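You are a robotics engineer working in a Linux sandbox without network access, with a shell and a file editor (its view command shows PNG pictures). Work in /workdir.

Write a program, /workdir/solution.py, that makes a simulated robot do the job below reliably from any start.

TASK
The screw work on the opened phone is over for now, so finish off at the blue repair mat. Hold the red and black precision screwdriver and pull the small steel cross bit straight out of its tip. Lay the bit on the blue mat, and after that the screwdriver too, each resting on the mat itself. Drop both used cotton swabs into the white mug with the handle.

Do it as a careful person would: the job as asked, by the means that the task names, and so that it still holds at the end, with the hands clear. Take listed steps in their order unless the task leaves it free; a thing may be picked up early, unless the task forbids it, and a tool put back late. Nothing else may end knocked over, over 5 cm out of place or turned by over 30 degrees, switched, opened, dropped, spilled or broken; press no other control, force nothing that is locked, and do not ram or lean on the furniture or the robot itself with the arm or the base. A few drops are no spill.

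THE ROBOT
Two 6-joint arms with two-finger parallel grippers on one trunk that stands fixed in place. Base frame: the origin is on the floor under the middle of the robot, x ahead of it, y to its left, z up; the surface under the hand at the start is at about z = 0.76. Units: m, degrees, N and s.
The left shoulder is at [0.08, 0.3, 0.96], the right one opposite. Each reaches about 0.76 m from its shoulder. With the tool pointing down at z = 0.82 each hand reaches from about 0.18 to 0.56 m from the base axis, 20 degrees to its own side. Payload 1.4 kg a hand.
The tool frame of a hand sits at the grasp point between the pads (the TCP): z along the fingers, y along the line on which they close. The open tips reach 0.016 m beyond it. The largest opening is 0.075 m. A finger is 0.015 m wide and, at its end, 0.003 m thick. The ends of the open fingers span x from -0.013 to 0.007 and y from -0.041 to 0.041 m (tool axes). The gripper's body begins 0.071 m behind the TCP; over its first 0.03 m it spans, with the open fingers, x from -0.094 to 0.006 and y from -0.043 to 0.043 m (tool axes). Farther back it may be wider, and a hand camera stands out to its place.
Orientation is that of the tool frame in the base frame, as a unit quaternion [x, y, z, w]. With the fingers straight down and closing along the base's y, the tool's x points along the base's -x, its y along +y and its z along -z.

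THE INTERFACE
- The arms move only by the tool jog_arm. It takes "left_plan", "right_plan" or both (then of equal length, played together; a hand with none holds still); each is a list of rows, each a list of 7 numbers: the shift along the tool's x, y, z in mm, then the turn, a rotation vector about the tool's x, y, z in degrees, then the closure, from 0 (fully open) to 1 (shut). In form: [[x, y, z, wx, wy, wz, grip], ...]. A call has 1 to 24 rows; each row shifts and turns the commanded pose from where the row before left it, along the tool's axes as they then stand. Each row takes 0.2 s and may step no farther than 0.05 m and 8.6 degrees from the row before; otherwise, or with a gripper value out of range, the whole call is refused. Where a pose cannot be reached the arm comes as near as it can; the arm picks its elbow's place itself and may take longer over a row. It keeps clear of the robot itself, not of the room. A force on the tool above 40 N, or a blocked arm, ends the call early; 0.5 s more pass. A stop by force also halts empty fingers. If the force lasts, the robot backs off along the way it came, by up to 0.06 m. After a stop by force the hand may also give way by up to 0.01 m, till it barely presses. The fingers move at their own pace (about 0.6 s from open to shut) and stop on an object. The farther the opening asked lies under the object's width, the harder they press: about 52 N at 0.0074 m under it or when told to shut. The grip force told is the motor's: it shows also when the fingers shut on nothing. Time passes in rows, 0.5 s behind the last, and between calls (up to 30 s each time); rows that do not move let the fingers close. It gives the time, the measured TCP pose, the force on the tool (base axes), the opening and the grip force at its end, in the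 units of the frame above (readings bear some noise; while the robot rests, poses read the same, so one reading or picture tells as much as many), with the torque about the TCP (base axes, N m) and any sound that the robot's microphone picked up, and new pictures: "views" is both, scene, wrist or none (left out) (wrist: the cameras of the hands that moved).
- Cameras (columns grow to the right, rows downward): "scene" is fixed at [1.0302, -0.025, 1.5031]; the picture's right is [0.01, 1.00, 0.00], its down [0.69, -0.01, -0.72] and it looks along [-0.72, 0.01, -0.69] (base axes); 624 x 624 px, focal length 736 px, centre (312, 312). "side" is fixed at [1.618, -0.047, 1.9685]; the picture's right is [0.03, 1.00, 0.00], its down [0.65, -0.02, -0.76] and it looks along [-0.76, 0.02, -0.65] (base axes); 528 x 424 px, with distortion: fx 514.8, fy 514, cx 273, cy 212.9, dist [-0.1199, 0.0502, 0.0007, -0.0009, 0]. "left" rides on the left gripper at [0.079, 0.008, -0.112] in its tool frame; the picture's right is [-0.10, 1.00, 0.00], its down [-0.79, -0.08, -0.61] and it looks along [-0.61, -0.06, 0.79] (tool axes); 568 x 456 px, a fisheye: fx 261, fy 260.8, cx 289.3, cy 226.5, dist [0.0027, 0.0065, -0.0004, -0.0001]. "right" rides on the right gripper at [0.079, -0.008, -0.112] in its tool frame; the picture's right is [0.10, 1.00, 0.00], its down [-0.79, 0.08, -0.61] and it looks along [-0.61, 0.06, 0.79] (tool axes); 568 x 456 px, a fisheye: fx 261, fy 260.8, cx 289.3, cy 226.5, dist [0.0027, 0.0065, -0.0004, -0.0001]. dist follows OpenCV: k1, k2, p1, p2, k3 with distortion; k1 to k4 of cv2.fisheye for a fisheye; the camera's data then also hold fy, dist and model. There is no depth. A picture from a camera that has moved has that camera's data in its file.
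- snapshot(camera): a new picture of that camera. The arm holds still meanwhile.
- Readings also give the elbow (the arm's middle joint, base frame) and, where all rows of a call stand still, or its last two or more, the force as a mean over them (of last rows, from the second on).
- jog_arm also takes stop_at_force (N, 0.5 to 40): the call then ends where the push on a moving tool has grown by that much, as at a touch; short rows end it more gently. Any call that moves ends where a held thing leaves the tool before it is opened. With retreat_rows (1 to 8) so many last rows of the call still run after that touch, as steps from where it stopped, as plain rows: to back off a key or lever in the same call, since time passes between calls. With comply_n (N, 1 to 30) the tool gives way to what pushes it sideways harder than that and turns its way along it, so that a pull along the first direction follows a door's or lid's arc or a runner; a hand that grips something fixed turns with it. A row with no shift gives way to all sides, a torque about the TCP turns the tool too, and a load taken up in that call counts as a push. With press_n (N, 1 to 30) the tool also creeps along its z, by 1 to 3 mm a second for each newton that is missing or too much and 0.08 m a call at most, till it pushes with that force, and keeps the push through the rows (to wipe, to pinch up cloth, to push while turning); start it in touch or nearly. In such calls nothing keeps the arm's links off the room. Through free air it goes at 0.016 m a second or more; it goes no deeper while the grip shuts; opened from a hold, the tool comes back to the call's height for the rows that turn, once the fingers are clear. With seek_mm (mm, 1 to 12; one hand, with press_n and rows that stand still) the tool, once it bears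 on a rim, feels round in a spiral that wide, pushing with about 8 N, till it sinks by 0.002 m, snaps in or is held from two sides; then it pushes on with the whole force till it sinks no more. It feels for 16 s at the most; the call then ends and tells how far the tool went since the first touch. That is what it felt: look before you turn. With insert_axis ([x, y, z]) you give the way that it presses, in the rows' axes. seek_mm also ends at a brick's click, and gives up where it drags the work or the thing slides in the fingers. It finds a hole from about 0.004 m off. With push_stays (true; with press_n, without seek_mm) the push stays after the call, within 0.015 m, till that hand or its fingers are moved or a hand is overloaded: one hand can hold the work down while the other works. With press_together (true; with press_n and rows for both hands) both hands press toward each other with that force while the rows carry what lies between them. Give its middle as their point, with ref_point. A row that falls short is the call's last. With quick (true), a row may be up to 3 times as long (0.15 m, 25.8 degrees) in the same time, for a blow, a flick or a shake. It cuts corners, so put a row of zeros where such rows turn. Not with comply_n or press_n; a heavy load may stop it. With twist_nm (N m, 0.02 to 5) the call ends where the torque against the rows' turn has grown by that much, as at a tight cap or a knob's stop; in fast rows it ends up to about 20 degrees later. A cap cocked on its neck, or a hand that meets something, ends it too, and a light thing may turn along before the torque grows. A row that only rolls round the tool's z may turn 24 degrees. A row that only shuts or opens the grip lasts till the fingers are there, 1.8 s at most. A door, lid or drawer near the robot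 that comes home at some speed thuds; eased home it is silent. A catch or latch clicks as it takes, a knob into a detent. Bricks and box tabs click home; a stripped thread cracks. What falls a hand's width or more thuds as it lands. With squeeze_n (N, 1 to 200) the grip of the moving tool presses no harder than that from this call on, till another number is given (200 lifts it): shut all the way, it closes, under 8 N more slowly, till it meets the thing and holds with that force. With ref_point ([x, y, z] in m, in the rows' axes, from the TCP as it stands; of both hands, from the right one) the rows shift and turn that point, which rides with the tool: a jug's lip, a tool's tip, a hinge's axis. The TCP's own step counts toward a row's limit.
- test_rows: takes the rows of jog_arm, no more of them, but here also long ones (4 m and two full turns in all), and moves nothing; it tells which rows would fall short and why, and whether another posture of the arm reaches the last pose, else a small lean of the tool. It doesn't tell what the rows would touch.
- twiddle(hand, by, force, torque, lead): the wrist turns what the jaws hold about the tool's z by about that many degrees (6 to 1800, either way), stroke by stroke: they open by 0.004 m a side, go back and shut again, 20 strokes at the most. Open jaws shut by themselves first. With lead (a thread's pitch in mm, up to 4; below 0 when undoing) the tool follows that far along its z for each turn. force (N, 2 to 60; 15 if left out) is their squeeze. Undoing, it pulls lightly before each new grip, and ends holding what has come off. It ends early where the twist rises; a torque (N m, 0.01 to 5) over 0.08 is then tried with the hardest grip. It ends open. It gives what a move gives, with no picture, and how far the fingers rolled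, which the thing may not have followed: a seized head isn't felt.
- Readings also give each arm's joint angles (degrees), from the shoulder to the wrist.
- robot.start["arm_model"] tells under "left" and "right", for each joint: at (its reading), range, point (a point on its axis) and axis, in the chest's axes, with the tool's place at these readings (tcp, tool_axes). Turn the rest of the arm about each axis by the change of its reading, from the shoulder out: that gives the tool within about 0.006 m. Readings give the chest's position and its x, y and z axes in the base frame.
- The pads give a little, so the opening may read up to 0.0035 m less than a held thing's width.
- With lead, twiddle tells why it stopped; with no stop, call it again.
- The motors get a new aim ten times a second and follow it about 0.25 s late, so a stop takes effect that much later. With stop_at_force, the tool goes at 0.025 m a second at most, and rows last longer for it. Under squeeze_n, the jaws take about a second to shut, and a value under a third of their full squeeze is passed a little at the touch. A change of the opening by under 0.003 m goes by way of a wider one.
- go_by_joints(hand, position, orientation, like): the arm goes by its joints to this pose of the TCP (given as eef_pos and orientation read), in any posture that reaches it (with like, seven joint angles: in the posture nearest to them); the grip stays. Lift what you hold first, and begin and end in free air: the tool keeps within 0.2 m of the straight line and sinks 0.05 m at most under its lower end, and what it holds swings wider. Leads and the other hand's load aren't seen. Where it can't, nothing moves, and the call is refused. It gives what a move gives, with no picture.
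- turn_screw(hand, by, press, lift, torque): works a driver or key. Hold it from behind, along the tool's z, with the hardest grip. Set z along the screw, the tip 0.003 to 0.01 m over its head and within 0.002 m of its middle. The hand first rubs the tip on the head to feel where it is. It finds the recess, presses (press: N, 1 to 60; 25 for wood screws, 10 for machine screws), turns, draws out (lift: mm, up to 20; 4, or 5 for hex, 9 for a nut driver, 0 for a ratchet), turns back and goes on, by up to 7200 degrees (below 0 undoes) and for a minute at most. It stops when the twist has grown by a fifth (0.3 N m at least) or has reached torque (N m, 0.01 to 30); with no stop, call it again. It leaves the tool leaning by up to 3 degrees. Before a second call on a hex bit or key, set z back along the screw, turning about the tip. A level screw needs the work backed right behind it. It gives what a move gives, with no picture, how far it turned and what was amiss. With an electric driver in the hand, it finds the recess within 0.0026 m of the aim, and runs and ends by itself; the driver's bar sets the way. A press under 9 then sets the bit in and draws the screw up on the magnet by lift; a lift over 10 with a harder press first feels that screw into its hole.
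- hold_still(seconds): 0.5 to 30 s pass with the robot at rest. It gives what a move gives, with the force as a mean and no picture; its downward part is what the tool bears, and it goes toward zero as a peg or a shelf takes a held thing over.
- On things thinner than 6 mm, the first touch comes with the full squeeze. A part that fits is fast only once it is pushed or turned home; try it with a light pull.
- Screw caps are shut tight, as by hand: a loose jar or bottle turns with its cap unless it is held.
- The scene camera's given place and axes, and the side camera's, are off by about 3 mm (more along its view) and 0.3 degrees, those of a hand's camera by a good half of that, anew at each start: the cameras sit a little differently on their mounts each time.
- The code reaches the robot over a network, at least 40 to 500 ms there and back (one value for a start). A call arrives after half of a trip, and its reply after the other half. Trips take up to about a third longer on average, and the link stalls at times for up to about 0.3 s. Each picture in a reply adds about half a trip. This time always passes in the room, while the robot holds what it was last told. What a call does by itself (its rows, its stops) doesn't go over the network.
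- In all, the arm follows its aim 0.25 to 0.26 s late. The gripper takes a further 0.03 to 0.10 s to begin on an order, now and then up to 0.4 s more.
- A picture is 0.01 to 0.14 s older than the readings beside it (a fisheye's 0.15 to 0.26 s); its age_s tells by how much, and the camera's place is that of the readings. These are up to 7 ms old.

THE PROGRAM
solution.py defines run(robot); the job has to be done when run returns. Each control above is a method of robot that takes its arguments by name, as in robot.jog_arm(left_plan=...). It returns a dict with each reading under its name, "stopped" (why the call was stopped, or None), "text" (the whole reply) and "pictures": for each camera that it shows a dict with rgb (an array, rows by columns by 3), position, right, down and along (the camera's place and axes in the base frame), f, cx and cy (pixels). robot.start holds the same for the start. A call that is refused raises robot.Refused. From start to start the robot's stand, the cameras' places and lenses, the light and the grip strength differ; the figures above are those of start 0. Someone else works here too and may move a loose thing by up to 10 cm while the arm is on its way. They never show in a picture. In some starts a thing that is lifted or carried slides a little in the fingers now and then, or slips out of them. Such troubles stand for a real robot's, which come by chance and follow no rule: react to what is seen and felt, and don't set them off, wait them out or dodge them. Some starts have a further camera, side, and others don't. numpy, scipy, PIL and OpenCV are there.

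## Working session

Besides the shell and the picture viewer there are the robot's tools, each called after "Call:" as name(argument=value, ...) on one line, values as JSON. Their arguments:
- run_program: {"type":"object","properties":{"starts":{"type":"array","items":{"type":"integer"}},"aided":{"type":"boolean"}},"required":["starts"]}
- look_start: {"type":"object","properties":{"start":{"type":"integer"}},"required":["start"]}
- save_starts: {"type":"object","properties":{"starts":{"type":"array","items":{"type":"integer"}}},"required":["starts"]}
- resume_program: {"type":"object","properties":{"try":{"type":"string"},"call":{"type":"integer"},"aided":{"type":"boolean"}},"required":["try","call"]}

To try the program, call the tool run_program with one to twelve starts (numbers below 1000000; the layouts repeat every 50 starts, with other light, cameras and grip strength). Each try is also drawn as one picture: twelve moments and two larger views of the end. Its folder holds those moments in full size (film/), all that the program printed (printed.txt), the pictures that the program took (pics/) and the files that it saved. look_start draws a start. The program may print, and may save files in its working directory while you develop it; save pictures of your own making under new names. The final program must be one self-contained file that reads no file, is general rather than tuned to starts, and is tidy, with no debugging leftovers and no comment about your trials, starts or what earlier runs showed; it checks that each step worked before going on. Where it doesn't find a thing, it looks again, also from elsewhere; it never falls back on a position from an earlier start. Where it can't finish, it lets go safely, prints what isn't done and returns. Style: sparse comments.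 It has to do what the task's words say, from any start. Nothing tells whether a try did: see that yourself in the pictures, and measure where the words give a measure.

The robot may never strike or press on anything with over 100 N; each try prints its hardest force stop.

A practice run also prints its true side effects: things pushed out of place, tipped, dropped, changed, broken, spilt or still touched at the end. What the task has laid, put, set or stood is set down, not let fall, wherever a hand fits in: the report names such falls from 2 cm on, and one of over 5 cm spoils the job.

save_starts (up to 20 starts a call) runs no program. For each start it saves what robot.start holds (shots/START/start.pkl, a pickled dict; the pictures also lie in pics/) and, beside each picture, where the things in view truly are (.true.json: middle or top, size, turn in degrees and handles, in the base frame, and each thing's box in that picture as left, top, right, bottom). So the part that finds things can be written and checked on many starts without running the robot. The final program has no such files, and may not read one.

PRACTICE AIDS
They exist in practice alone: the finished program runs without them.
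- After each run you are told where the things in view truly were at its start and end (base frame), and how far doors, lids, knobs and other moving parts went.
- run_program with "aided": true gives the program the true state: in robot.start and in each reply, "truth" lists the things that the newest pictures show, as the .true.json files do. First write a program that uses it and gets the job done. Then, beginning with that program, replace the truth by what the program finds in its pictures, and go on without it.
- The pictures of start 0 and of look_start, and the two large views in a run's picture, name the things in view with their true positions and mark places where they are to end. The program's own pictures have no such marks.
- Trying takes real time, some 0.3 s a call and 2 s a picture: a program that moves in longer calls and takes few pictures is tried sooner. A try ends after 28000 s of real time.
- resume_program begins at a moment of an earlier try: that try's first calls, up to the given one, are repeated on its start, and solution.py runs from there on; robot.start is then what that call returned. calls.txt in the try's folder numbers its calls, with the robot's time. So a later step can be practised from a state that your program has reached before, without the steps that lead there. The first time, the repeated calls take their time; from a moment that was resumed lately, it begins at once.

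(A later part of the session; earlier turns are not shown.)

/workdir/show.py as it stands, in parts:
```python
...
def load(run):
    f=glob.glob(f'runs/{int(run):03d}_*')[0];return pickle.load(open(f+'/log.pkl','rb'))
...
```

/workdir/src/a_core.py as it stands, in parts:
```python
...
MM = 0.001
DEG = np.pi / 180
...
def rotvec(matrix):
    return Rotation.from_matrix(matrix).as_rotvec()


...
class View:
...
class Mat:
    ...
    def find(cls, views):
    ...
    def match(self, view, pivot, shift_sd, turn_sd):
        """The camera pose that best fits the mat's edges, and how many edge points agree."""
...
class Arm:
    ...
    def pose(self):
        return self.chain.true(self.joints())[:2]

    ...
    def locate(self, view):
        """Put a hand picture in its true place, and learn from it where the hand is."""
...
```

```bash
cd /workdir && ls && ls dev src runs && cat src/a_core.py
```

```text
dev
mont.py
pics
runs
shots
show.py
solution.py
src
start0
tmp
dev:
base0.py
cam0.py
e1.py
e2.py
e3.py
e4.py
logwrap.py
reg0.py

runs:
003_start0
004_start4
005_start11
006_start11

src:
a_core.py
"""Pull the bit from the screwdriver, lay both on the mat, and drop the swabs into the mug.

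The mat's moulded edges are the reference for every camera, and through the hand
cameras for the true pose of each hand. Units are metres and radians unless named.
"""
import cv2
import numpy as np
from scipy import ndimage
from scipy.optimize import least_squares
from scipy.spatial.transform import Rotation

MM = 0.001
DEG = np.pi / 180
UP = np.array([0.0, 0.0, 1.0])

DESK_Z = 0.76
FLOOR_Z = DESK_Z + 2.7 * MM
RIDGE_Z = DESK_Z + 6 * MM

# The mat's outline and pockets: (x from, x to, y from, y to) in mm from its middle.
MAT_OUTLINE = (-150, 150, -224.5, 224.5)
MAT_POCKETS = (
    [(-144, 60.5, -171.5, 199.5), (68, 144, -171.5, -128.5), (68, 144, -123, -20),
     (68, 144, -14, 29), (84.5, 144, 36, 193.5), (66.5, 79, 36, 81)]
    + [(a, b, -218.5, -178) for a, b in
       ((-144, -101), (-95, -65.5), (-59, -39.5), (-34, -7), (-0.5, 18), (23.5, 144))]
    + [(66, 76, a, b) for a, b in
       ((88, 101), (106, 119), (124, 137), (142, 155), (160.5, 173), (179, 194))])

FULL_OPENING = 75 * MM
TIP_Z = 16 * MM
TIP_FRONT = 5.6 * MM
TIP_BACK = -5.6 * MM
TIP_INSET = 1.6 * MM


class Trouble(Exception):
    """A step did not work out."""


class Interrupted(Trouble):
    """The robot ended a move early."""


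# ---------------------------------------------------------------- geometry

def rot(vector):
    return cv2.Rodrigues(np.asarray(vector, float))[0]


def rotvec(matrix):
    return Rotation.from_matrix(matrix).as_rotvec()


def norm(v):
    return float(np.linalg.norm(v))


def unit(v):
    return v / (np.linalg.norm(v, axis=-1, keepdims=True) + 1e-12)


def level(angle):
    return np.array([np.cos(angle), np.sin(angle), 0.0])


def bearing(v):
    return np.arctan2(v[1], v[0])


def at_height(point, z):
    return np.array([point[0], point[1], z])


def tool_axes(heading, pitch=0.0, roll=0.0):
    """Fingers down and the tool's -x toward heading; pitch swings the fingers that way."""
    return rot(UP * heading) @ rot([roll, 0, 0]) @ rot([0, -pitch, 0]) @ np.diag([-1.0, 1, -1])


def soften(error):
    return np.sign(error) * np.sqrt(np.log1p(error ** 2))


# ---------------------------------------------------------------- cameras

def sample(image, pixels):
    pixels = np.asarray(pixels, np.float32)
    if pixels.ndim == 2:
        return sample(image, pixels[None])[0]
    return cv2.remap(image, pixels[..., 0], pixels[..., 1], cv2.INTER_LINEAR)


def blueness(rgb):
    return (rgb[..., 2] - rgb[..., 0]) / (rgb[..., 2] + rgb[..., 0] + 30)


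def peaks(strength, least):
    """Rows whose greatest value is a clear peak, and the peaks' fractional columns."""
    best = strength.argmax(1)
    rows = np.flatnonzero((strength.max(1) > least) & (best > 0) & (best < strength.shape[1] - 1))
    before, top, after = (strength[rows, best[rows] + k] for k in (-1, 0, 1))
    shift = (before - after) / (2 * (before - 2 * top + after) - 1e-9)
    return rows, best[rows] + shift * (before * after != 0)


class View:
    def __init__(self, picture):
        self.rgb = cv2.GaussianBlur(np.asarray(picture["rgb"], np.float32), (0, 0), 0.6)
        self.place = np.array(picture["position"], float)
        axes = np.array([picture[k] for k in ("right", "down", "along")], float).T
        self.axes = Rotation.from_matrix(axes).as_matrix()
        self.focal = np.array([picture["f"], picture.get("fy", picture["f"])])
        self.centre = np.array([picture["cx"], picture["cy"]], float)
        self.fisheye = picture.get("model") == "fisheye"
        self.lens = [*picture.get("dist", [])[:4 if self.fisheye else 2][::-1], 1.0]
        self.registered = False

    def project(self, points):
        local = (np.asarray(points) - self.place) @ self.axes
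        radius = np.hypot(local[..., 0], local[..., 1]) + 1e-12
        angle = np.arctan2(radius, local[..., 2])
        if not self.fisheye:
            angle = np.tan(np.minimum(angle, 1.2))
        scale = angle * np.polyval(self.lens, angle ** 2) / radius
        return local[..., :2] * scale[..., None] * self.focal + self.centre

    def colours(self, points):
        return sample(self.rgb, self.project(points))

    def normals(self, points, along, outward):
        """Pixels of edge points, the edges' normals in the picture, and pixels per mm across."""
        pixels = self.project(points)
        tangent = unit(self.project(points + along * MM) - pixels)
        normal = np.stack([tangent[:, 1], -tangent[:, 0]], -1)
        scale = ((self.project(points + outward * MM) - pixels) * normal).sum(1)
        return pixels, normal * np.sign(scale)[:, None], abs(scale)


class Plan:
    """A level grid onto which pictures are rectified; rows run along x."""

    def __init__(self, middle, half, cell):
        self.cell = cell
        xs, ys = (middle[k] + np.arange(-half[k], half[k], cell) for k in (0, 1))
        self.points = np.stack(np.meshgrid(xs, ys, [middle[2]], indexing="ij"), -1)[:, :, 0]

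    def cells(self, points):
        return ((np.asarray(points) - self.points[0, 0]) / self.cell)[..., 1::-1]


def rectangle_edges(rectangles, trim):
    points, normals = [], []
    for box in rectangles:
        for side in range(4):
            axis = side // 2
            low, high = box[2 - 2 * axis], box[3 - 2 * axis]
            for s in np.linspace(low + trim, high - trim, max(2, int((high - low) / 4))):
                points.append([s, box[side], 0] if axis else [box[side], s, 0])
                normals.append(np.eye(3)[axis] * (1 if side % 2 else -1))
    return np.array(points) * MM, np.array(normals)


class Mat:
    def __init__(self, middle, yaw):
        self.middle, self.yaw, self.axes = at_height(middle, RIDGE_Z), yaw, rot(UP * yaw)
        points, normals = rectangle_edges([MAT_OUTLINE], 10)
        self.outline = self.world(points), normals @ self.axes.T
        points, normals = rectangle_edges(MAT_POCKETS, 3)
        self.ridges = self.world(points), -normals @ self.axes.T

    @classmethod
    def find(cls, views):
        plan = Plan([0.45, 0, RIDGE_Z], (0.4, 0.55), 3 * MM)
        seen = np.zeros(plan.points.shape[:2], bool)
        for view in views:
            rgb = view.colours(plan.points)
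            seen |= (blueness(rgb) > 0.35) & (rgb[..., 1] > 0.66 * rgb[..., 2])
        labels, count = ndimage.label(ndimage.binary_opening(seen, iterations=2))
        if not count:
            return None
        blob = plan.points[labels == np.bincount(labels.ravel())[1:].argmax() + 1]
        middle, size, angle = cv2.minAreaRect(blob[:, :2].astype(np.float32))
        yaw = (angle + 90 * (size[0] > size[1])) * DEG
        mats = [cls(middle, yaw + turn) for turn in (0, np.pi)]
        support = [mat.match(views[0], mat.middle, 0.015, 0.02)[1] for mat in mats]
        return mats[np.argmax(support)] if max(support) > 250 else None

    def world(self, local):
        return self.middle + np.asarray(local) @ self.axes.T

    def local(self, points):
        return (np.asarray(points) - self.middle) @ self.axes

    def inside(self, points, boxes, margin=0.0):
        x, y, _ = np.moveaxis(self.local(points) / MM, -1, 0)
        m = margin / MM
        return np.any([(x > a + m) & (x < b - m) & (y > c + m) & (y < d - m)
                       for a, b, c, d in boxes], 0)

    def height(self, points):
        return np.where(self.inside(points, MAT_POCKETS), FLOOR_Z,
                        np.where(self.inside(points, [MAT_OUTLINE]), RIDGE_Z, DESK_Z))

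    def edge_matches(self, view, reach, outer):
        points, outward = self.outline if outer else self.ridges
        if outer:
            wall_seen = ((view.place - points) * outward).sum(1) > 0
            points = points - np.outer(wall_seen, UP) * (RIDGE_Z - DESK_Z)
        pixels, normal, scale = view.normals(points, np.cross(UP, outward), outward)
        offsets = np.arange(-reach - 3, reach + 3.1, 0.5)
        rgb = sample(view.rgb, pixels[:, None] + normal[:, None] * offsets[:, None])
        before, beyond = blueness(rgb[:, :-12]), blueness(rgb[:, 12:])
        if outer:
            tone, fits = (rgb[..., 2] - rgb[..., 0]) / 8, (before > 0.25) & (beyond < -0.12)
        else:
            tone = np.log(rgb[..., 1] + rgb[..., 2] + 10) / 0.03
            fits = (before > 0.3) & (beyond > 0.3) & (scale > 0.35)[:, None]
        rows, columns = peaks((tone[:, 5:-7] - tone[:, 7:-5]) * fits, 1)
        found = pixels[rows] + normal[rows] * (columns / 2 - reach)[:, None]
        return points[rows], normal[rows], found

    def match(self, view, pivot, shift_sd, turn_sd):
        """The camera pose that best fits the mat's edges, and how many edge points agree."""
        trial = object.__new__(View)
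        vars(trial).update(vars(view))

        def misfit(x, points, normal, found):
            turn = rot(x[3:] * turn_sd)
            trial.place = pivot + turn @ (view.place - pivot) + x[:3] * shift_sd
            trial.axes = turn @ view.axes
            return ((trial.project(points) - found) * normal).sum(1)

        x = np.zeros(6)
        stages = [(45, 0, 8), (25, 0, 3), (12, 0, 1.5), (6, 7, 1.5), (4, 4, 0.8), (3, 2.5, 0.5)]
        for outer, inner, spread in stages[0 if turn_sd > 0.03 else 2:]:
            found = [self.edge_matches(trial, outer, True)]
            if inner:
                found.append(self.edge_matches(trial, inner, False))
            found = [np.concatenate(part) for part in zip(*found)]
            x = least_squares(lambda x: np.r_[soften(misfit(x, *found) / spread), x], x, xtol=1e-4).x
            error = misfit(x, *found)
        return (trial.place, trial.axes), int((abs(error) < 0.7).sum()), len(error)

    def register(self, view, pivot, shift_sd, turn_sd):
        pose, agreeing, total = self.match(view, pivot, shift_sd, turn_sd)
        view.registered = agreeing > max(130, 0.65 * total)
        if view.registered:
            view.place, view.axes = pose


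def find_fingertip(view, pixel):
    """The end of a finger near this pixel, where it shows against plain mat."""
    steps = np.arange(-13, 13.1, 0.5)
    rgb = sample(view.rgb, pixel + np.stack(np.meshgrid(steps, steps), -1))
    tone = rgb[..., 2] - rgb[..., 0]
    ground = np.median(tone)
    if ground < 50 or rgb[..., 0].max() > 110:
        return None
    cover = np.clip((0.85 - tone / ground) / 0.7, 0, 1)
    labels, count = ndimage.label(cover > 0.25)
    if count != 1 or labels[0].any() or not labels[-1].any():
        return None
    width = cover.sum(1) / 2
    top = np.argmax(width > 1.5)
    if not 3 < top < len(steps) - 12 or not 6 < width[top + 10] < 11 or width[top - 3] > 0.6:
        return None
    row = np.interp(1.5, width[top - 1:top + 1], steps[top - 1:top + 1])
    return pixel + [np.average(steps, weights=cover[top:top + 3].sum(0)), row]


# ---------------------------------------------------------------- arms

class Chain:
    """An arm's kinematics, with a fitted model of how the hand truly lies."""

    # Joint offsets, sag per metre of lever, shift of the base, turn of the hand.
    ERROR_SD = np.r_[np.array([1.5, 1.5, 2, 3, 3, 3]) * DEG, np.array([2, 3, 5, 5]) * DEG,
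                     [0.025] * 3, [0.4 * DEG] * 3]

    def __init__(self, model, chest, chest_axes):
        self.used = [k for k, axis in enumerate(model["axis"]) if norm(axis) > 0.5]
        self.home = np.radians(model["at"])[self.used]
        self.low, self.high = np.radians(model["range"])[self.used].T
        self.low = self.low + np.array([4, 4, 20, 4, 4, 4]) * DEG
        self.high = self.high - 4 * DEG
        self.points = chest + np.array(model["point"])[self.used] @ chest_axes
        self.directions = unit(np.array(model["axis"])[self.used] @ chest_axes)
        self.tcp = chest + np.array(model["tcp"]) @ chest_axes
        self.axes = Rotation.from_matrix((np.array(model["tool_axes"]) @ chest_axes).T).as_matrix()
        self.errors = np.zeros(len(self.ERROR_SD))
        self.nearby = self.home, np.zeros(6)

    def forward(self, q):
        turn, shift, directions, points = np.eye(3), np.zeros(3), [], []
        for direction, point, angle in zip(self.directions, self.points, q - self.home):
            directions.append(turn @ direction)
            points.append(turn @ point + shift)
            turn = turn @ rot(direction * angle)
            shift = points[-1] - turn @ point
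        tcp = turn @ self.tcp + shift
        jacobian = np.c_[np.cross(directions, tcp - np.array(points)), directions].T
        return tcp, turn @ self.axes, jacobian

    def modelled(self, q):
        _, axes, jacobian = self.forward(q)
        levers = (jacobian[2] + np.cross(jacobian[3:].T, axes @ [-0.044, 0, -0.11])[:, 2])[1:5]
        e = self.errors
        tcp, axes, jacobian = self.forward(q + e[:6] + np.r_[0, levers * e[6:10], 0])
        gradient = np.c_[jacobian, jacobian[:, 1:5] * levers, np.eye(6)[:, :3], np.eye(6)[:, 3:] @ axes]
        return tcp + e[10:13], axes @ rot(e[13:]), gradient

    def true(self, q):
        tcp, axes, gradient = self.modelled(q)
        rest = self.nearby[1] * np.exp(-(norm(q - self.nearby[0]) / 0.7) ** 2)
        return tcp + rest[:3], rot(rest[3:]) @ axes, gradient[:, :6]

    def learn(self, sightings):
        weights = np.array([1 / MM] * 3 + [1 / (0.3 * DEG)] * 3)
        for rounds_left in (2, 1, 0):
            rows, values = [np.diag(1 / self.ERROR_SD)], [-self.errors / self.ERROR_SD]
            for q, seen_tcp, seen_axes in sightings:
                tcp, axes, gradient = self.modelled(q)
                self.nearby = q, np.r_[seen_tcp - tcp, rotvec(seen_axes @ axes.T)]
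                rows.append(gradient * weights[:, None])
                values.append(self.nearby[1] * weights)
            if rounds_left:
                self.errors += np.linalg.lstsq(np.vstack(rows), np.hstack(values), rcond=None)[0]

    def solve(self, tcp, axes, q, turn_weight=0.15):
        """Joints that bring the true hand to this pose, and whether they get there."""
        scale = np.array([1, 1, 1] + [turn_weight] * 3)
        for _ in range(30):
            now, now_axes, jacobian = self.true(q)
            error = np.r_[tcp - now, rotvec(axes @ now_axes.T)] * scale
            jacobian = jacobian * scale[:, None]
            step = np.linalg.solve(jacobian.T @ jacobian + 2e-5 * np.eye(6), jacobian.T @ error)
            before, q = q, np.clip(q + step / max(1, abs(step).max() / 0.5), self.low, self.high)
            if abs(q - before).max() < 2e-4:
                break
        return q, norm(error) < 0.5 * MM

    def reaches(self, tcp, axes):
        return self.solve(tcp, axes, self.home)[1]


class Arm:
    FRICTION = np.array([0.22, 0.85, 0.6, 0.4, 0.25, 0.3]) * DEG

    def __init__(self, robot, name, readings, mat):
        self.robot, self.name, self.readings, self.mat = robot, name, readings, mat
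        self.chain = Chain(readings["arm_model"][name], np.array(readings["chest position"]),
                           np.array(readings["chest axes"]))
        self.shoulder = self.chain.points[0]
        self.command = tcp, axes = self.read_pose()
        self.closure = float(np.clip(1 - self.opening / FULL_OPENING, 0, 1))
        self.friction = np.array([self.FRICTION, self.FRICTION])
        view = View(readings["pictures"][name])
        self.mount = self.given_mount = axes.T @ (view.place - tcp)
        self.mount_axes = axes.T @ view.axes
        self.sightings, self.fingertips = [], []
        self.first_view = self.locate(view)

    @property
    def opening(self):
        return self.readings[self.name + "_opening"]

    def read_pose(self):
        return (np.array(self.readings[self.name + "_eef_pos"]),
                Rotation.from_quat(self.readings[self.name + "_orientation"]).as_matrix())

    def joints(self):
        q = np.radians(self.readings[self.name + "_joint angles"])[self.chain.used]
        tcp, _, jacobian = self.chain.forward(q)
        return q + np.linalg.pinv(jacobian[:3]) @ (self.read_pose()[0] - tcp)

    def pose(self):
        return self.chain.true(self.joints())[:2]

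    def look(self):
        return self.locate(View(self.robot.snapshot(camera=self.name)["pictures"][self.name]))

    def locate(self, view):
        """Put a hand picture in its true place, and learn from it where the hand is."""
        tcp, axes = self.pose()
        view.axes = axes @ self.mount_axes
        self.fit_mount(view, tcp, axes)
        self.mat.register(view, tcp, 6 * MM, 0.06 if len(self.sightings) < 3 else 0.02)
        if view.registered:
            self.sightings.append((self.joints(), view.place, view.axes @ self.mount_axes.T))
            del self.sightings[20:-15]
            self.chain.learn([(q, place - a @ self.mount, a) for q, place, a in self.sightings])
        return view

    def fit_mount(self, view, tcp, axes):
        def project(mount, tips):
            view.place = tcp + axes @ mount
            return view.project(tcp + tips @ axes.T)

        if self.opening > 8 * MM and self.readings[self.name + "_grip_force"] < 2:
            for side in (-1, 1):
                tip = np.array([TIP_FRONT, side * (self.opening / 2 + TIP_INSET), TIP_Z])
                found = find_fingertip(view, project(self.mount, tip))
                if found is not None:
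                    self.fingertips.append((tip, found))
        if self.fingertips:
            tips, pixels = map(np.array, zip(*self.fingertips))
            self.mount = least_squares(
                lambda m: np.r_[soften((project(m, tips) - pixels).ravel() / 0.5),
                                (m - self.given_mount) / (2 * MM)], self.mount, x_scale=MM).x
        view.place = tcp + axes @ self.mount

    def play(self, poses, **options):
        for first in range(0, len(poses), 24):
            rows = []
            for tcp, axes in poses[first:first + 24]:
                last_tcp, last_axes = self.command
                row = np.r_[(tcp - last_tcp) @ last_axes / MM, rotvec(last_axes.T @ axes) / DEG]
                rows.append([*map(float, row), self.closure])
                self.command = tcp, axes
            reply = self.robot.jog_arm(**{self.name + "_plan": rows}, **options)
            self.readings.update(reply)
            if reply["stopped"]:
                self.command = self.read_pose()
                raise Interrupted(f"the {self.name} arm stopped: {reply['stopped']}")

    def follow(self, path, dwell=1, relax=True):
        """Play a path of joint angles, leading each moving joint by its friction."""
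        aims = []
        for before, q in zip(path, path[1:]):
            going = np.clip((q - before) * (len(path) - 1) / (0.04 * DEG), -1, 1)
            aims.append(q + going * np.where(going > 0, *self.friction))
        aims += aims[-1:] * dwell + [path[-1]] * relax
        self.play([self.chain.forward(q)[:2] for q in aims])

    def move(self, tcp, axes=None, step=0.03, relax=True):
        """Bring the true hand along a straight line to a pose."""
        start = self.joints()
        origin, origin_axes, _ = self.chain.true(start)
        axes = origin_axes if axes is None else axes
        goal, reached = self.chain.solve(tcp, axes, start)
        if not reached:
            goal, reached = self.chain.solve(tcp, axes, self.chain.home)
        if not reached:
            raise Trouble(f"a pose is out of the {self.name} arm's reach")
        turn = max(norm(rotvec(axes @ origin_axes.T)), 0.8 * abs(goal - start).max())
        count = int(np.ceil(max(norm(tcp - origin) / step, turn / (5.5 * DEG), 1)))
        shares = np.cumsum([0.5] + [1] * (count - 1) + [0.4, 0.1]) / count
        path = [start]
        for share in shares:
            q = start + share * (goal - start)
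            path.append(self.chain.solve(origin + share * (tcp - origin), self.chain.true(q)[1], q)[0])
        self.follow(path, relax=relax)

    def settle(self, tcp, tolerance, tries=7):
        """Nudge single joints until the hand is within tolerance (tool axes) of a point."""
        for _ in range(tries):
            q = self.joints()
            now, axes, jacobian = self.chain.true(q)
            error = (tcp - now) @ axes / tolerance
            if abs(error).max() < 1:
                break
            effect = (jacobian[:3].T @ axes / tolerance).T
            step = fewest_joints(effect, error, self.FRICTION)
            self.follow([q, q + step])
            short = (step - (self.joints() - q)) * np.sign(step)
            stuck = short > 0.7 * abs(step)
            change = np.clip(0.6 * short + 0.1 * stuck * self.FRICTION, -0.25 * DEG, 0.25 * DEG)
            self.friction[(step < 0).astype(int), np.arange(6)] += change
            self.friction = np.clip(self.friction, 0.1 * self.FRICTION, 2.5 * self.FRICTION)
        return (tcp - self.pose()[0]) @ self.pose()[1]

    def set_opening(self, width, rows=1, **options):
        self.closure = float(np.clip(1 - width / FULL_OPENING, 0, 1))
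        self.play([self.command] * rows, **options)


def fewest_joints(effect, error, friction):
    """The joint step that removes most of an error while disturbing few, smooth joints."""
    options = []
    for code in range(1, 32):
        chosen = [k for k in range(5) if code >> k & 1]
        part = effect[:, chosen]
        step = np.zeros(6)
        step[chosen] = np.linalg.solve(part.T @ part + np.eye(len(chosen)) / (1.5 * DEG) ** 2,
                                       part.T @ error)
        scatter = ((part * 0.12 * friction[chosen]) ** 2).sum()
        options.append((norm(effect @ step - error) ** 2 + scatter + norm(step / (1.5 * DEG)) ** 2, step))
    return min(options, key=lambda option: option[0])[1]
```

```bash
cd /workdir && cat dev/e3.py && cat dev/logwrap.py && cat show.py && cat mont.py
```

```text
def run(robot):
    readings = dict(robot.start)
    scene = View(readings['pictures']['scene']); mat = Mat.find([scene])
    L, R = (Arm(robot, n, readings, mat) for n in ('left', 'right'))
    for a in (L, R): a.move(a.pose()[0] + 0.06*UP)
    L.move(mat.world([.02, .13, .17]), tool_axes(-25*DEG, 10*DEG)); L.look()
    L.closure = 0.6
    L.move(mat.world([-.02, .135, .07]), tool_axes(-25*DEG, 0)); L.look()
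    R.move(mat.world([-.03, -.12, .09]), tool_axes(0)); R.look()
    R.closure = 0.5
    R.move(mat.world([0, -.09, .06]), tool_axes(0)); R.look()
    d = mat.axes @ level(92.7*DEG); c = mat.world([-.141, -.244, 0]); g = c - 0.015*d
    A = tool_axes(bearing(-d))
    R.move(at_height(g, .83), A); R.look()
    R.move(at_height(g, .805), A, step=.01); R.look()
    R.settle(at_height(g, .805), np.array([2, 1.5, 3])*MM)
    R.move(at_height(g, .7785), A, step=.008); R.look()
    R.settle(at_height(g, .7785), np.array([2, 1, 1.2])*MM)
    R.set_opening(0, squeeze_n=40)
    R.move(at_height(g, .81), A, step=.01); R.look()
    B = mat.world([.02, -.06, .045])
    RA = tool_axes(-15*DEG, 0, 40*DEG); tip = RA[:, 0]
    R.move(mat.world([.02, -.12, .06]), tool_axes(-15*DEG, 0, 10*DEG)); R.look()
    R.move(B - RA @ [.0695, 0, .0075], RA); R.look()
    p, RA = R.pose(); B = p + RA @ [.0695, 0, .0075]
    LA = tool_axes(-15*DEG, 15*DEG, -45*DEG)
    G = B + .009*tip - LA @ [0, 0, .012]
    L.closure = 1 - 22/75
    L.move(G - LA[:, 2]*.06, LA); L.look(); R.look()
    L.move(G - LA[:, 2]*.018, LA, step=.012); L.look(); R.look()
    L.settle(G - LA[:, 2]*.018, np.array([.7, .7, 1.5])*MM)
    L.move(G, LA, step=.006)
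    L.settle(G, np.array([.5, .5, 1])*MM); L.look(); R.look()
    p, RA = R.pose(); B = p + RA @ [.0695, 0, .0075]
    G = B + .009*tip - LA @ [0, 0, .012]
    L.settle(G, np.array([.5, .5, 1])*MM)
    L.set_opening(0, squeeze_n=30); L.look(); R.look()
    robot.snapshot(camera='scene')
    L.move(L.pose()[0] + .025*tip, step=.004); L.look(); R.look()
    LA = tool_axes(-15*DEG, 15*DEG)
    P = mat.world([.03, .13, 0])
    L.move(at_height(P, .81), LA); L.look()
    L.move(at_height(P, FLOOR_Z+.0165), LA, step=.008); L.settle(at_height(P, FLOOR_Z+.017), np.array([4, 4, 1.])*MM); L.look()
    L.set_opening(.012)
    L.move(at_height(P, .82), LA, step=.01); L.look()
    P = mat.world([.02, -.125, 0]); RA = tool_axes(20*DEG)
    R.move(at_height(P, .81), RA); R.look()
    R.move(at_height(P, FLOOR_Z+.0165), RA, step=.008); R.look()
    R.set_opening(.03)
    R.move(at_height(P, .83), RA, step=.01); R.look()
    robot.snapshot(camera='scene')


import pickle as _pk, time as _tm, traceback as _tb
np.set_printoptions(precision=4, suppress=True, linewidth=200)
class _Log:
    def __init__(s, robot):
        s._r = robot; s.start = robot.start; s.Refused = robot.Refused; s.log = [('start', {}, dict(robot.start))]
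    def __getattr__(s, n):
        def f(**k):
            r = getattr(s._r, n)(**k); s.log.append((n, k, r)); return r
        return f
_L = None
_out = []
def dbg(*a):
    _out.append(f'[{len(_L.log)-1}] ' + ' '.join(str(x) for x in a))
def keep(name, obj):
    _kept.append((len(_L.log)-1, name, obj))
_kept = []
_look = Arm.look
def _lk(self):
    before = self.pose(); v = _look(self); after = self.pose()
    keep('view', (self.name, v.place, v.axes, after, self.opening, v.registered))
    dbg('look', self.name, v.registered, 'tcp', after[0], 'jump', ((after[0]-before[0])/MM).round(1), (rotvec(after[1]@before[1].T)/DEG).round(1), 'mount', ((self.mount-self.given_mount)/MM).round(1), len(self.fingertips))
    return v
Arm.look = _lk
_settle = Arm.settle
def _st(self, tcp, *a, **k):
    n = len(_L.log); e0 = (tcp-self.pose()[0])@self.pose()[1]; e = _settle(self, tcp, *a, **k)
    e1 = (tcp-self.pose()[0])@self.pose()[1]
    dbg('settle', self.name, (e0/MM).round(1), '->', (e1/MM).round(1), 'in', len(_L.log)-n); return e
Arm.settle = _st
_move = Arm.move
def _mv(self, tcp, *a, **k):
    _move(self, tcp, *a, **k); r = self.readings
    dbg('move', self.name, np.round(tcp,3), 'err', ((self.pose()[0]-tcp)/MM).round(1), 'F', r[self.name+'_contact_force'], 'op', self.opening, 't', r['clock'])
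Arm.move = _mv
_so = Arm.set_opening
def _sop(self, *a, **k):
    _so(self, *a, **k); dbg('grip', self.name, a, k, self.opening, self.readings[self.name+'_grip_force'])
Arm.set_opening = _sop
_run = run
def run(robot):
    global _L
    _L = _Log(robot); t = _tm.process_time()
    try:
        _run(_L)
    except Exception:
        print(_tb.format_exc()[-1500:])
    finally:
        dbg('cpu', _tm.process_time()-t)
        for i,(n,k,r) in enumerate(_L.log):
            for line in r['text'].split('\n'):
                if any(w in line for w in ('sound','heard','short','stopped','microphone')): dbg('NOTE', i, line[:200])
        open('dbg.txt', 'w').write('\n'.join(_out)+'\n')
        _pk.dump((_L.log, _kept), open('log.pkl', 'wb'))
import sys,pickle,glob;sys.path[:0]=['src','.']
from a_core import *
from mont import mont
def load(run):
    f=glob.glob(f'runs/{int(run):03d}_*')[0];return pickle.load(open(f+'/log.pkl','rb'))
if __name__=='__main__':
    log,kept=load(sys.argv[1]);ims=[]
    crop=[int(x) for x in sys.argv[5].split(',')] if len(sys.argv)>5 else None
    for i in sys.argv[2].split(','):
        for k,p in log[int(i)][2]['pictures'].items():
            im=p['rgb'][...,::-1].copy()
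            if crop:im=im[crop[1]:crop[3],crop[0]:crop[2]].copy()
            cv2.putText(im,i+k[0],(2,12),0,.4,(0,255,0));ims.append(im)
    mont(ims,int(sys.argv[3]),'tmp/a.png',float(sys.argv[4]))
import sys,cv2,numpy as np
def mont(ims,cols,out,scale=1):
    h=max(i.shape[0] for i in ims);w=max(i.shape[1] for i in ims)
    rows=(len(ims)+cols-1)//cols
    M=np.zeros((rows*h,cols*w,3),np.uint8)
    for k,i in enumerate(ims):
        M[k//cols*h:k//cols*h+i.shape[0],k%cols*w:k%cols*w+i.shape[1]]=i
    if scale!=1:M=cv2.resize(M,None,fx=scale,fy=scale,interpolation=cv2.INTER_CUBIC if scale>1 else cv2.INTER_AREA)
    cv2.imwrite(out,M)
if __name__=='__main__':
    mont([cv2.imread(f) for f in sys.argv[4:]],int(sys.argv[2]),sys.argv[1],float(sys.argv[3]))
```

```bash
cd /workdir && cat runs/005_start11/dbg.txt; ls runs/005_start11 runs/005_start11/pics runs/003_start0/pics runs/004_start4/pics runs/006_start11/pics; cat runs/005_start11/printed.txt; ls start0/pics
```

```text
[1] move left [0.393 0.302 0.945] err [-0.4  0.2  1.8] F [-0.8, 0.0, -0.7] op 0.0749 t 2.2
[2] move right [ 0.391 -0.302  0.945] err [-0.2  0.4  1.9] F [0.9, -0.2, 0.3] op 0.0749 t 4.2
[3] move left [0.485 0.207 0.936] err [ 1.8  0.1 -1.4] F [3.9, -1.7, 2.3] op 0.0749 t 6.8
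[4] look left True tcp [0.4881 0.2073 0.9332] jump [ 0.7  0.2 -1.5] [ 0.   0.4 -0.1] mount [-0.8 -0.7 -0.7] 2
[5] move left [0.445 0.212 0.836] err [-1.6  1.1  0.1] F [-4.5, 1.3, -0.9] op 0.0298 t 9.4
[6] look left True tcp [0.4439 0.2143 0.8375] jump [-0.1  1.2  1.4] [ 0.1 -0.3  0.1] mount [-1.3 -1.1  0.3] 3
[7] move right [ 0.435 -0.043  0.856] err [1.  1.1 0.8] F [0.1, -0.1, 0.3] op 0.0749 t 13.2
[8] look right True tcp [ 0.4341 -0.0492  0.861 ] jump [-2.4 -7.2  4.2] [-0.7  0.6  0.1] mount [ 0.7 -0.6  0.3] 1
[9] move right [ 0.465 -0.013  0.826] err [-2.2 -2.8 -4.9] F [-7.2, -5.6, -1.5] op 0.0379 t 15.8
[10] look right True tcp [ 0.4428 -0.0297  0.8033] jump [-20.5 -13.9 -17.7] [-2.3  3.6 -0. ] mount [ 1.3 -0.3 -0.8] 2
[11] move right [ 0.325 -0.182  0.83 ] err [ 0.3 -1.  -0.9] F [0.6, 0.9, 0.2] op 0.0379 t 20.8
[12] look right True tcp [ 0.3227 -0.1853  0.8311] jump [-2.8 -2.3  2. ] [-3.6 -1.1 -0. ] mount [ 1.3 -0.3 -0.8] 2
[13] move right [ 0.325 -0.182  0.805] err [-1.6 -0.6 -2.2] F [-0.3, 0.8, -1.9] op 0.0379 t 23.2
[14] look right True tcp [ 0.3201 -0.186   0.8042] jump [-3.5 -3.3  1.3] [ 1.3 -0.9  0.1] mount [ 1.3 -0.3 -0.8] 2
[15] settle right [ 3.7  5.3 -0.7] -> [ 1.5 -1.  -0.2] in 1
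[16] move right [ 0.325 -0.182  0.778] err [-2.8 -0.9 -0.3] F [-0.9, 0.3, -0.8] op 0.0379 t 27.0
[17] look right True tcp [ 0.3209 -0.185   0.7792] jump [-1.5 -2.1  1. ] [ 2.1 -0.3  0. ] mount [ 1.3 -0.3 -0.8] 2
[18] settle right [2.8 4.4 0.8] -> [ 0.2 -0.6  1. ] in 1
[19] grip right (0,) {'squeeze_n': 40} 0.0154 34.0
[20] cpu 1.043904135
[20] NOTE 20 stopped in row 8 (right hand): the held thing left the tool; the commanded pose is now the measured one
runs/003_start0/pics:
000_left.json
000_left.png
000_right.json
000_right.png
000_scene.json
000_scene.png
000_side.json
000_side.png
007_left.json
007_left.png
008_left.json
008_left.png
009_left.json
009_left.png
011_left.json
011_left.png
041_left.json
041_left.png
042_left.json
042_left.png
043_left.json
043_left.png
045_left.json
045_left.png
047_right.json
047_right.png
049_right.json
049_right.png
050_right.json
050_right.png
051_right.json
051_right.png
054_right.json
054_right.png
054_scene.json
054_scene.png
058_left.json
058_left.png
058_scene.json
058_scene.png
059_right.json
059_right.png
061_left.json
061_left.png
061_scene.json
061_scene.png
062_right.json
062_right.png

runs/004_start4/pics:
000_left.json
000_left.png
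000_right.json
000_right.png
000_scene.json
000_scene.png
000_side.json
000_side.png
005_left.json
005_left.png
034_left.json
034_left.png
064_left.json
064_left.png
089_left.json
089_left.png
090_left.json
090_left.png
091_left.json
091_left.png
094_left.json
094_left.png
094_scene.json
094_scene.png
097_right.json
097_right.png
122_right.json
122_right.png
148_right.json
148_right.png
171_right.json
171_right.png
172_right.json
172_right.png
173_right.json
173_right.png

runs/005_start11:
calls.txt
dbg.txt
film
film.png
log.pkl
pics
printed.txt
solution.py

runs/005_start11/pics:
000_left.json
000_left.png
000_right.json
000_right.png
000_scene.json
000_scene.png
000_side.json
000_side.png
005_left.json
005_left.png
007_left.json
007_left.png
010_right.json
010_right.png
012_right.json
012_right.png
015_right.json
015_right.png
017_right.json
017_right.png
021_right.json
021_right.png

runs/006_start11/pics:
000_left.json
000_left.png
000_right.json
000_right.png
000_scene.json
000_scene.png
000_side.json
000_side.png
005_right.json
005_right.png
007_right.json
007_right.png
009_right.json
009_right.png
012_right.json
012_right.png
014_right.json
014_right.png
016_right.json
016_right.png
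Traceback (most recent call last):
  File "solution.py", line 587, in run
    _run(_L)
    ~~~~^^^^
  File "solution.py", line 510, in run
    R.move(at_height(g, .81), A, step=.01); R.look()
    ~~~~~~^^^^^^^^^^^^^^^^^^^^^^^^^^^^^^^^
  File "solution.py", line 575, in _mv
    _move(self, tcp, *a, **k); r = self.readings
    ~~~~~^^^^^^^^^^^^^^^^^^^^
  File "solution.py", line 452, in move
    self.follow(path, relax=relax)
    ~~~~~~~~~~~^^^^^^^^^^^^^^^^^^^
  File "solution.py", line 433, in follow
    self.play([self.chain.forward(q)[:2] for q in aims])
    ~~~~~~~~~^^^^^^^^^^^^^^^^^^^^^^^^^^^^^^^^^^^^^^^^^^^
  File "solution.py", line 424, in play
    raise Interrupted(f"the {self.name} arm stopped: {reply['stopped']}")
<run_path>.Interrupted: the right arm stopped: stopped in row 8 (right hand): the held thing left the tool; the commanded pose is now the measured one

000_left.json
000_left.png
000_right.json
000_right.png
000_scene.json
000_scene.png
000_side.json
000_side.png
```

View /workdir/start0/pics/000_scene.png

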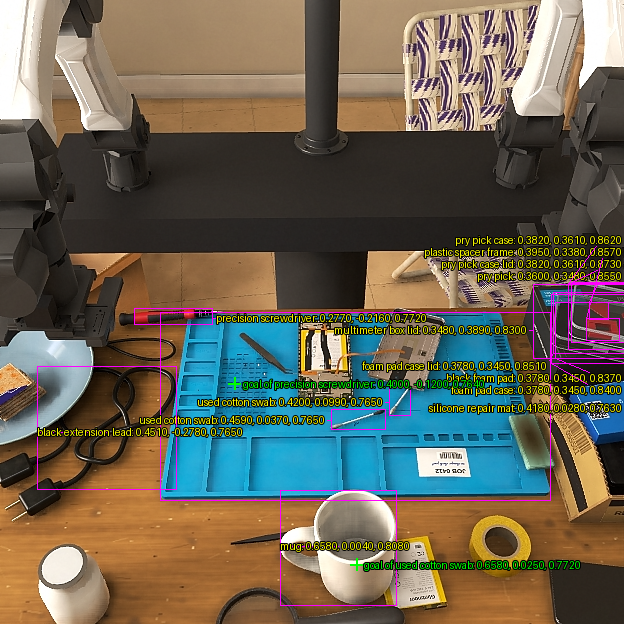

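```bash
cd /workdir && python3 show.py 5 4,6,8,12,14,17 3 0.9
```

```text
(no output)
```

View /workdir/tmp/a.png

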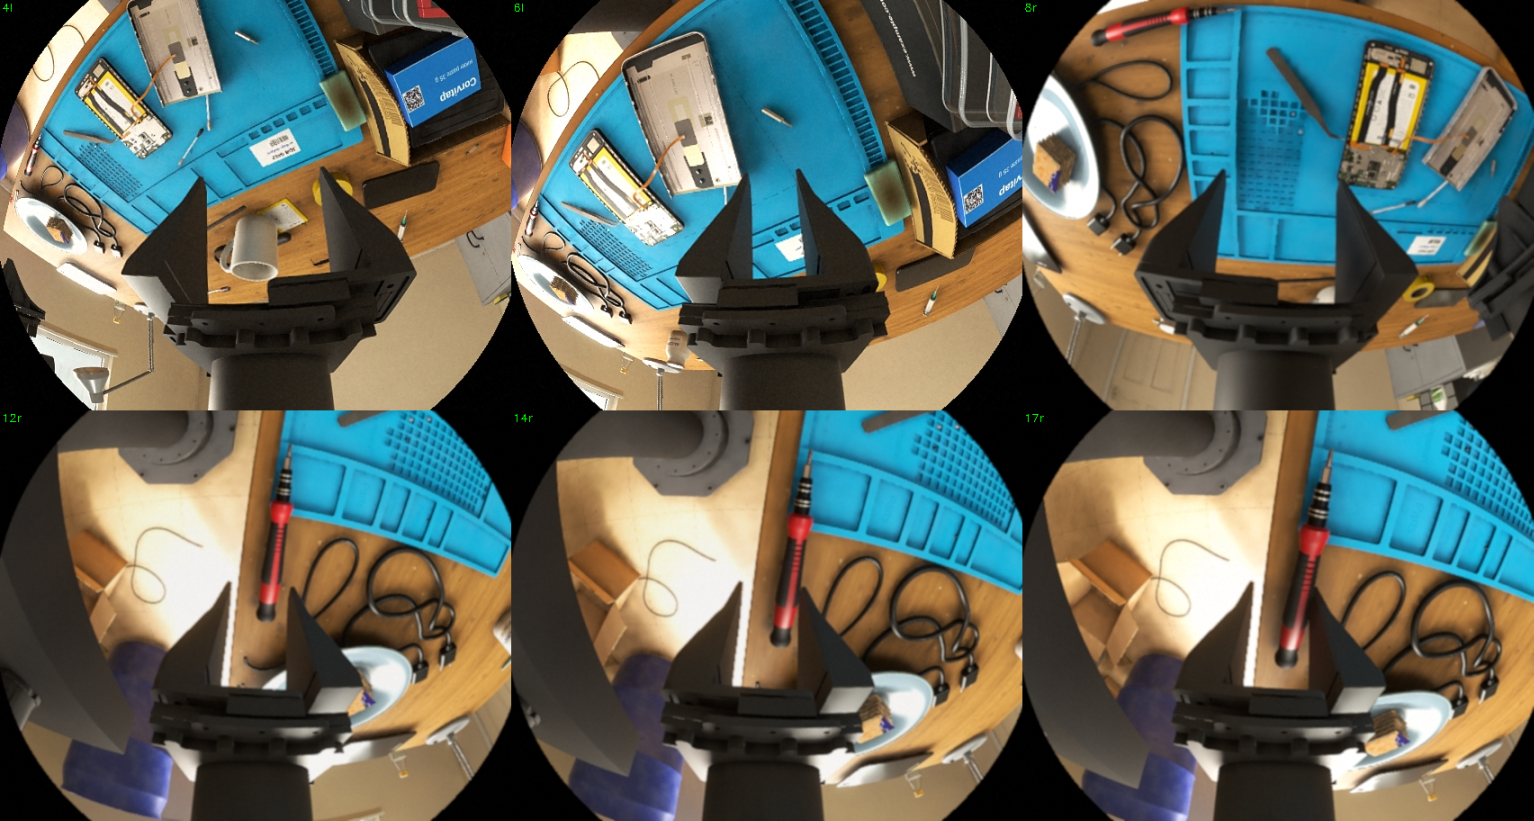

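```bash
cd /workdir && cat > tmp/t1.py <<'E'
import sys;sys.path[:0]=['.']
from show import *
np.set_printoptions(precision=2,suppress=True,linewidth=200)
log,kept=load(5)
rd=dict(log[0][2]);mat=Mat.find([View(rd['pictures']['scene'])]);print(mat.middle*1000,mat.yaw/DEG)
print(rd['arm_model']['left']['range'],rd['arm_model']['left']['point'],rd['arm_model']['left']['axis'])
R=Arm(None,'right',rd,mat)
print(R.first_view.registered)
for i,(n,k,r) in enumerate(log[1:],1):
    if n!='snapshot': rd.update(r);continue
    if 'right' not in r['pictures'] or i==10: continue
    v=View(r['pictures']['right']);tcp,axes=R.pose()
    v.axes=axes@R.mount_axes;v.place=tcp+axes@R.mount
    for sd in (0.06,0.02):
        (p,a),ag,tot=mat.match(v,tcp,6*MM,sd)
        A=a@R.mount_axes.T
        print(i,sd,ag,tot,(p-A@R.mount-tcp)/MM,rotvec(A@axes.T)/DEG,(p-A@R.mount)*1000, r['pictures']['right'].get('age_s'))
    R.locate(v)
E
python3 tmp/t1.py; cat runs/005_start11/calls.txt | tail -8 | cut -c1-250
```

```text
[465.5  77.  766. ] 0.0
[[-148.0, 173.0], [-88.0, 118.0], [0.0, 0.0], [2.0, 175.0], [-88.0, 88.0], [2.0, 178.0], [-118.0, 118.0]] [[0.06, 0.3, -0.0409], [0.08, 0.3001, 0.0], [0.08, 0.3001, 0.0], [0.1988, 0.3006, 0.2358], [0.4409, 0.3017, 0.1649], [0.4802, 0.3019, 0.0908], [0.4407, 0.3019, 0.0556]] [[0.0, 0.0, -1.0], [-0.0044, 1.0, 0.0], [0.0, 0.0, 0.0], [-0.0044, 1.0, 0.0], [-0.0044, 1.0, 0.0], [1.0, 0.0044, -0.0019], [0.002, -0.0064, 1.0]]
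True
8 0.06 526 659 [-3.12 -7.84  4.  ] [-0.67  0.57  0.11] [433.39 -49.78 860.79] 0.211
8 0.02 530 658 [-3.13 -7.84  4.01] [-0.67  0.57  0.11] [433.38 -49.78 860.79] 0.211
12 0.06 309 347 [4.38 3.31 2.85] [ 0.4  -0.3   0.03] [ 313.58 -189.61  826.83] 0.232
12 0.02 307 349 [4.39 3.36 2.91] [ 0.36 -0.29  0.03] [ 313.59 -189.55  826.89] 0.232
14 0.06 289 316 [-0.52 -0.26 -0.19] [-0.4  -0.2  -0.01] [ 311.8  -187.15  802.32] 0.219
14 0.02 291 316 [-0.58 -0.26 -0.12] [-0.35 -0.17 -0.02] [ 311.74 -187.15  802.39] 0.219
17 0.06 239 272 [-0.83 -0.29 -0.76] [0.57 0.   0.05] [ 312.71 -184.83  778.95] 0.218
17 0.02 238 272 [-0.85 -0.24 -0.64] [0.57 0.04 0.04] [ 312.69 -184.78  779.07] 0.218
13 23.2 s jog_arm
14 23.4 s snapshot
15 24.8 s jog_arm
16 27.0 s jog_arm
17 27.2 s snapshot
18 28.6 s jog_arm
19 30.3 s jog_arm
20 32.5 s jog_arm
```

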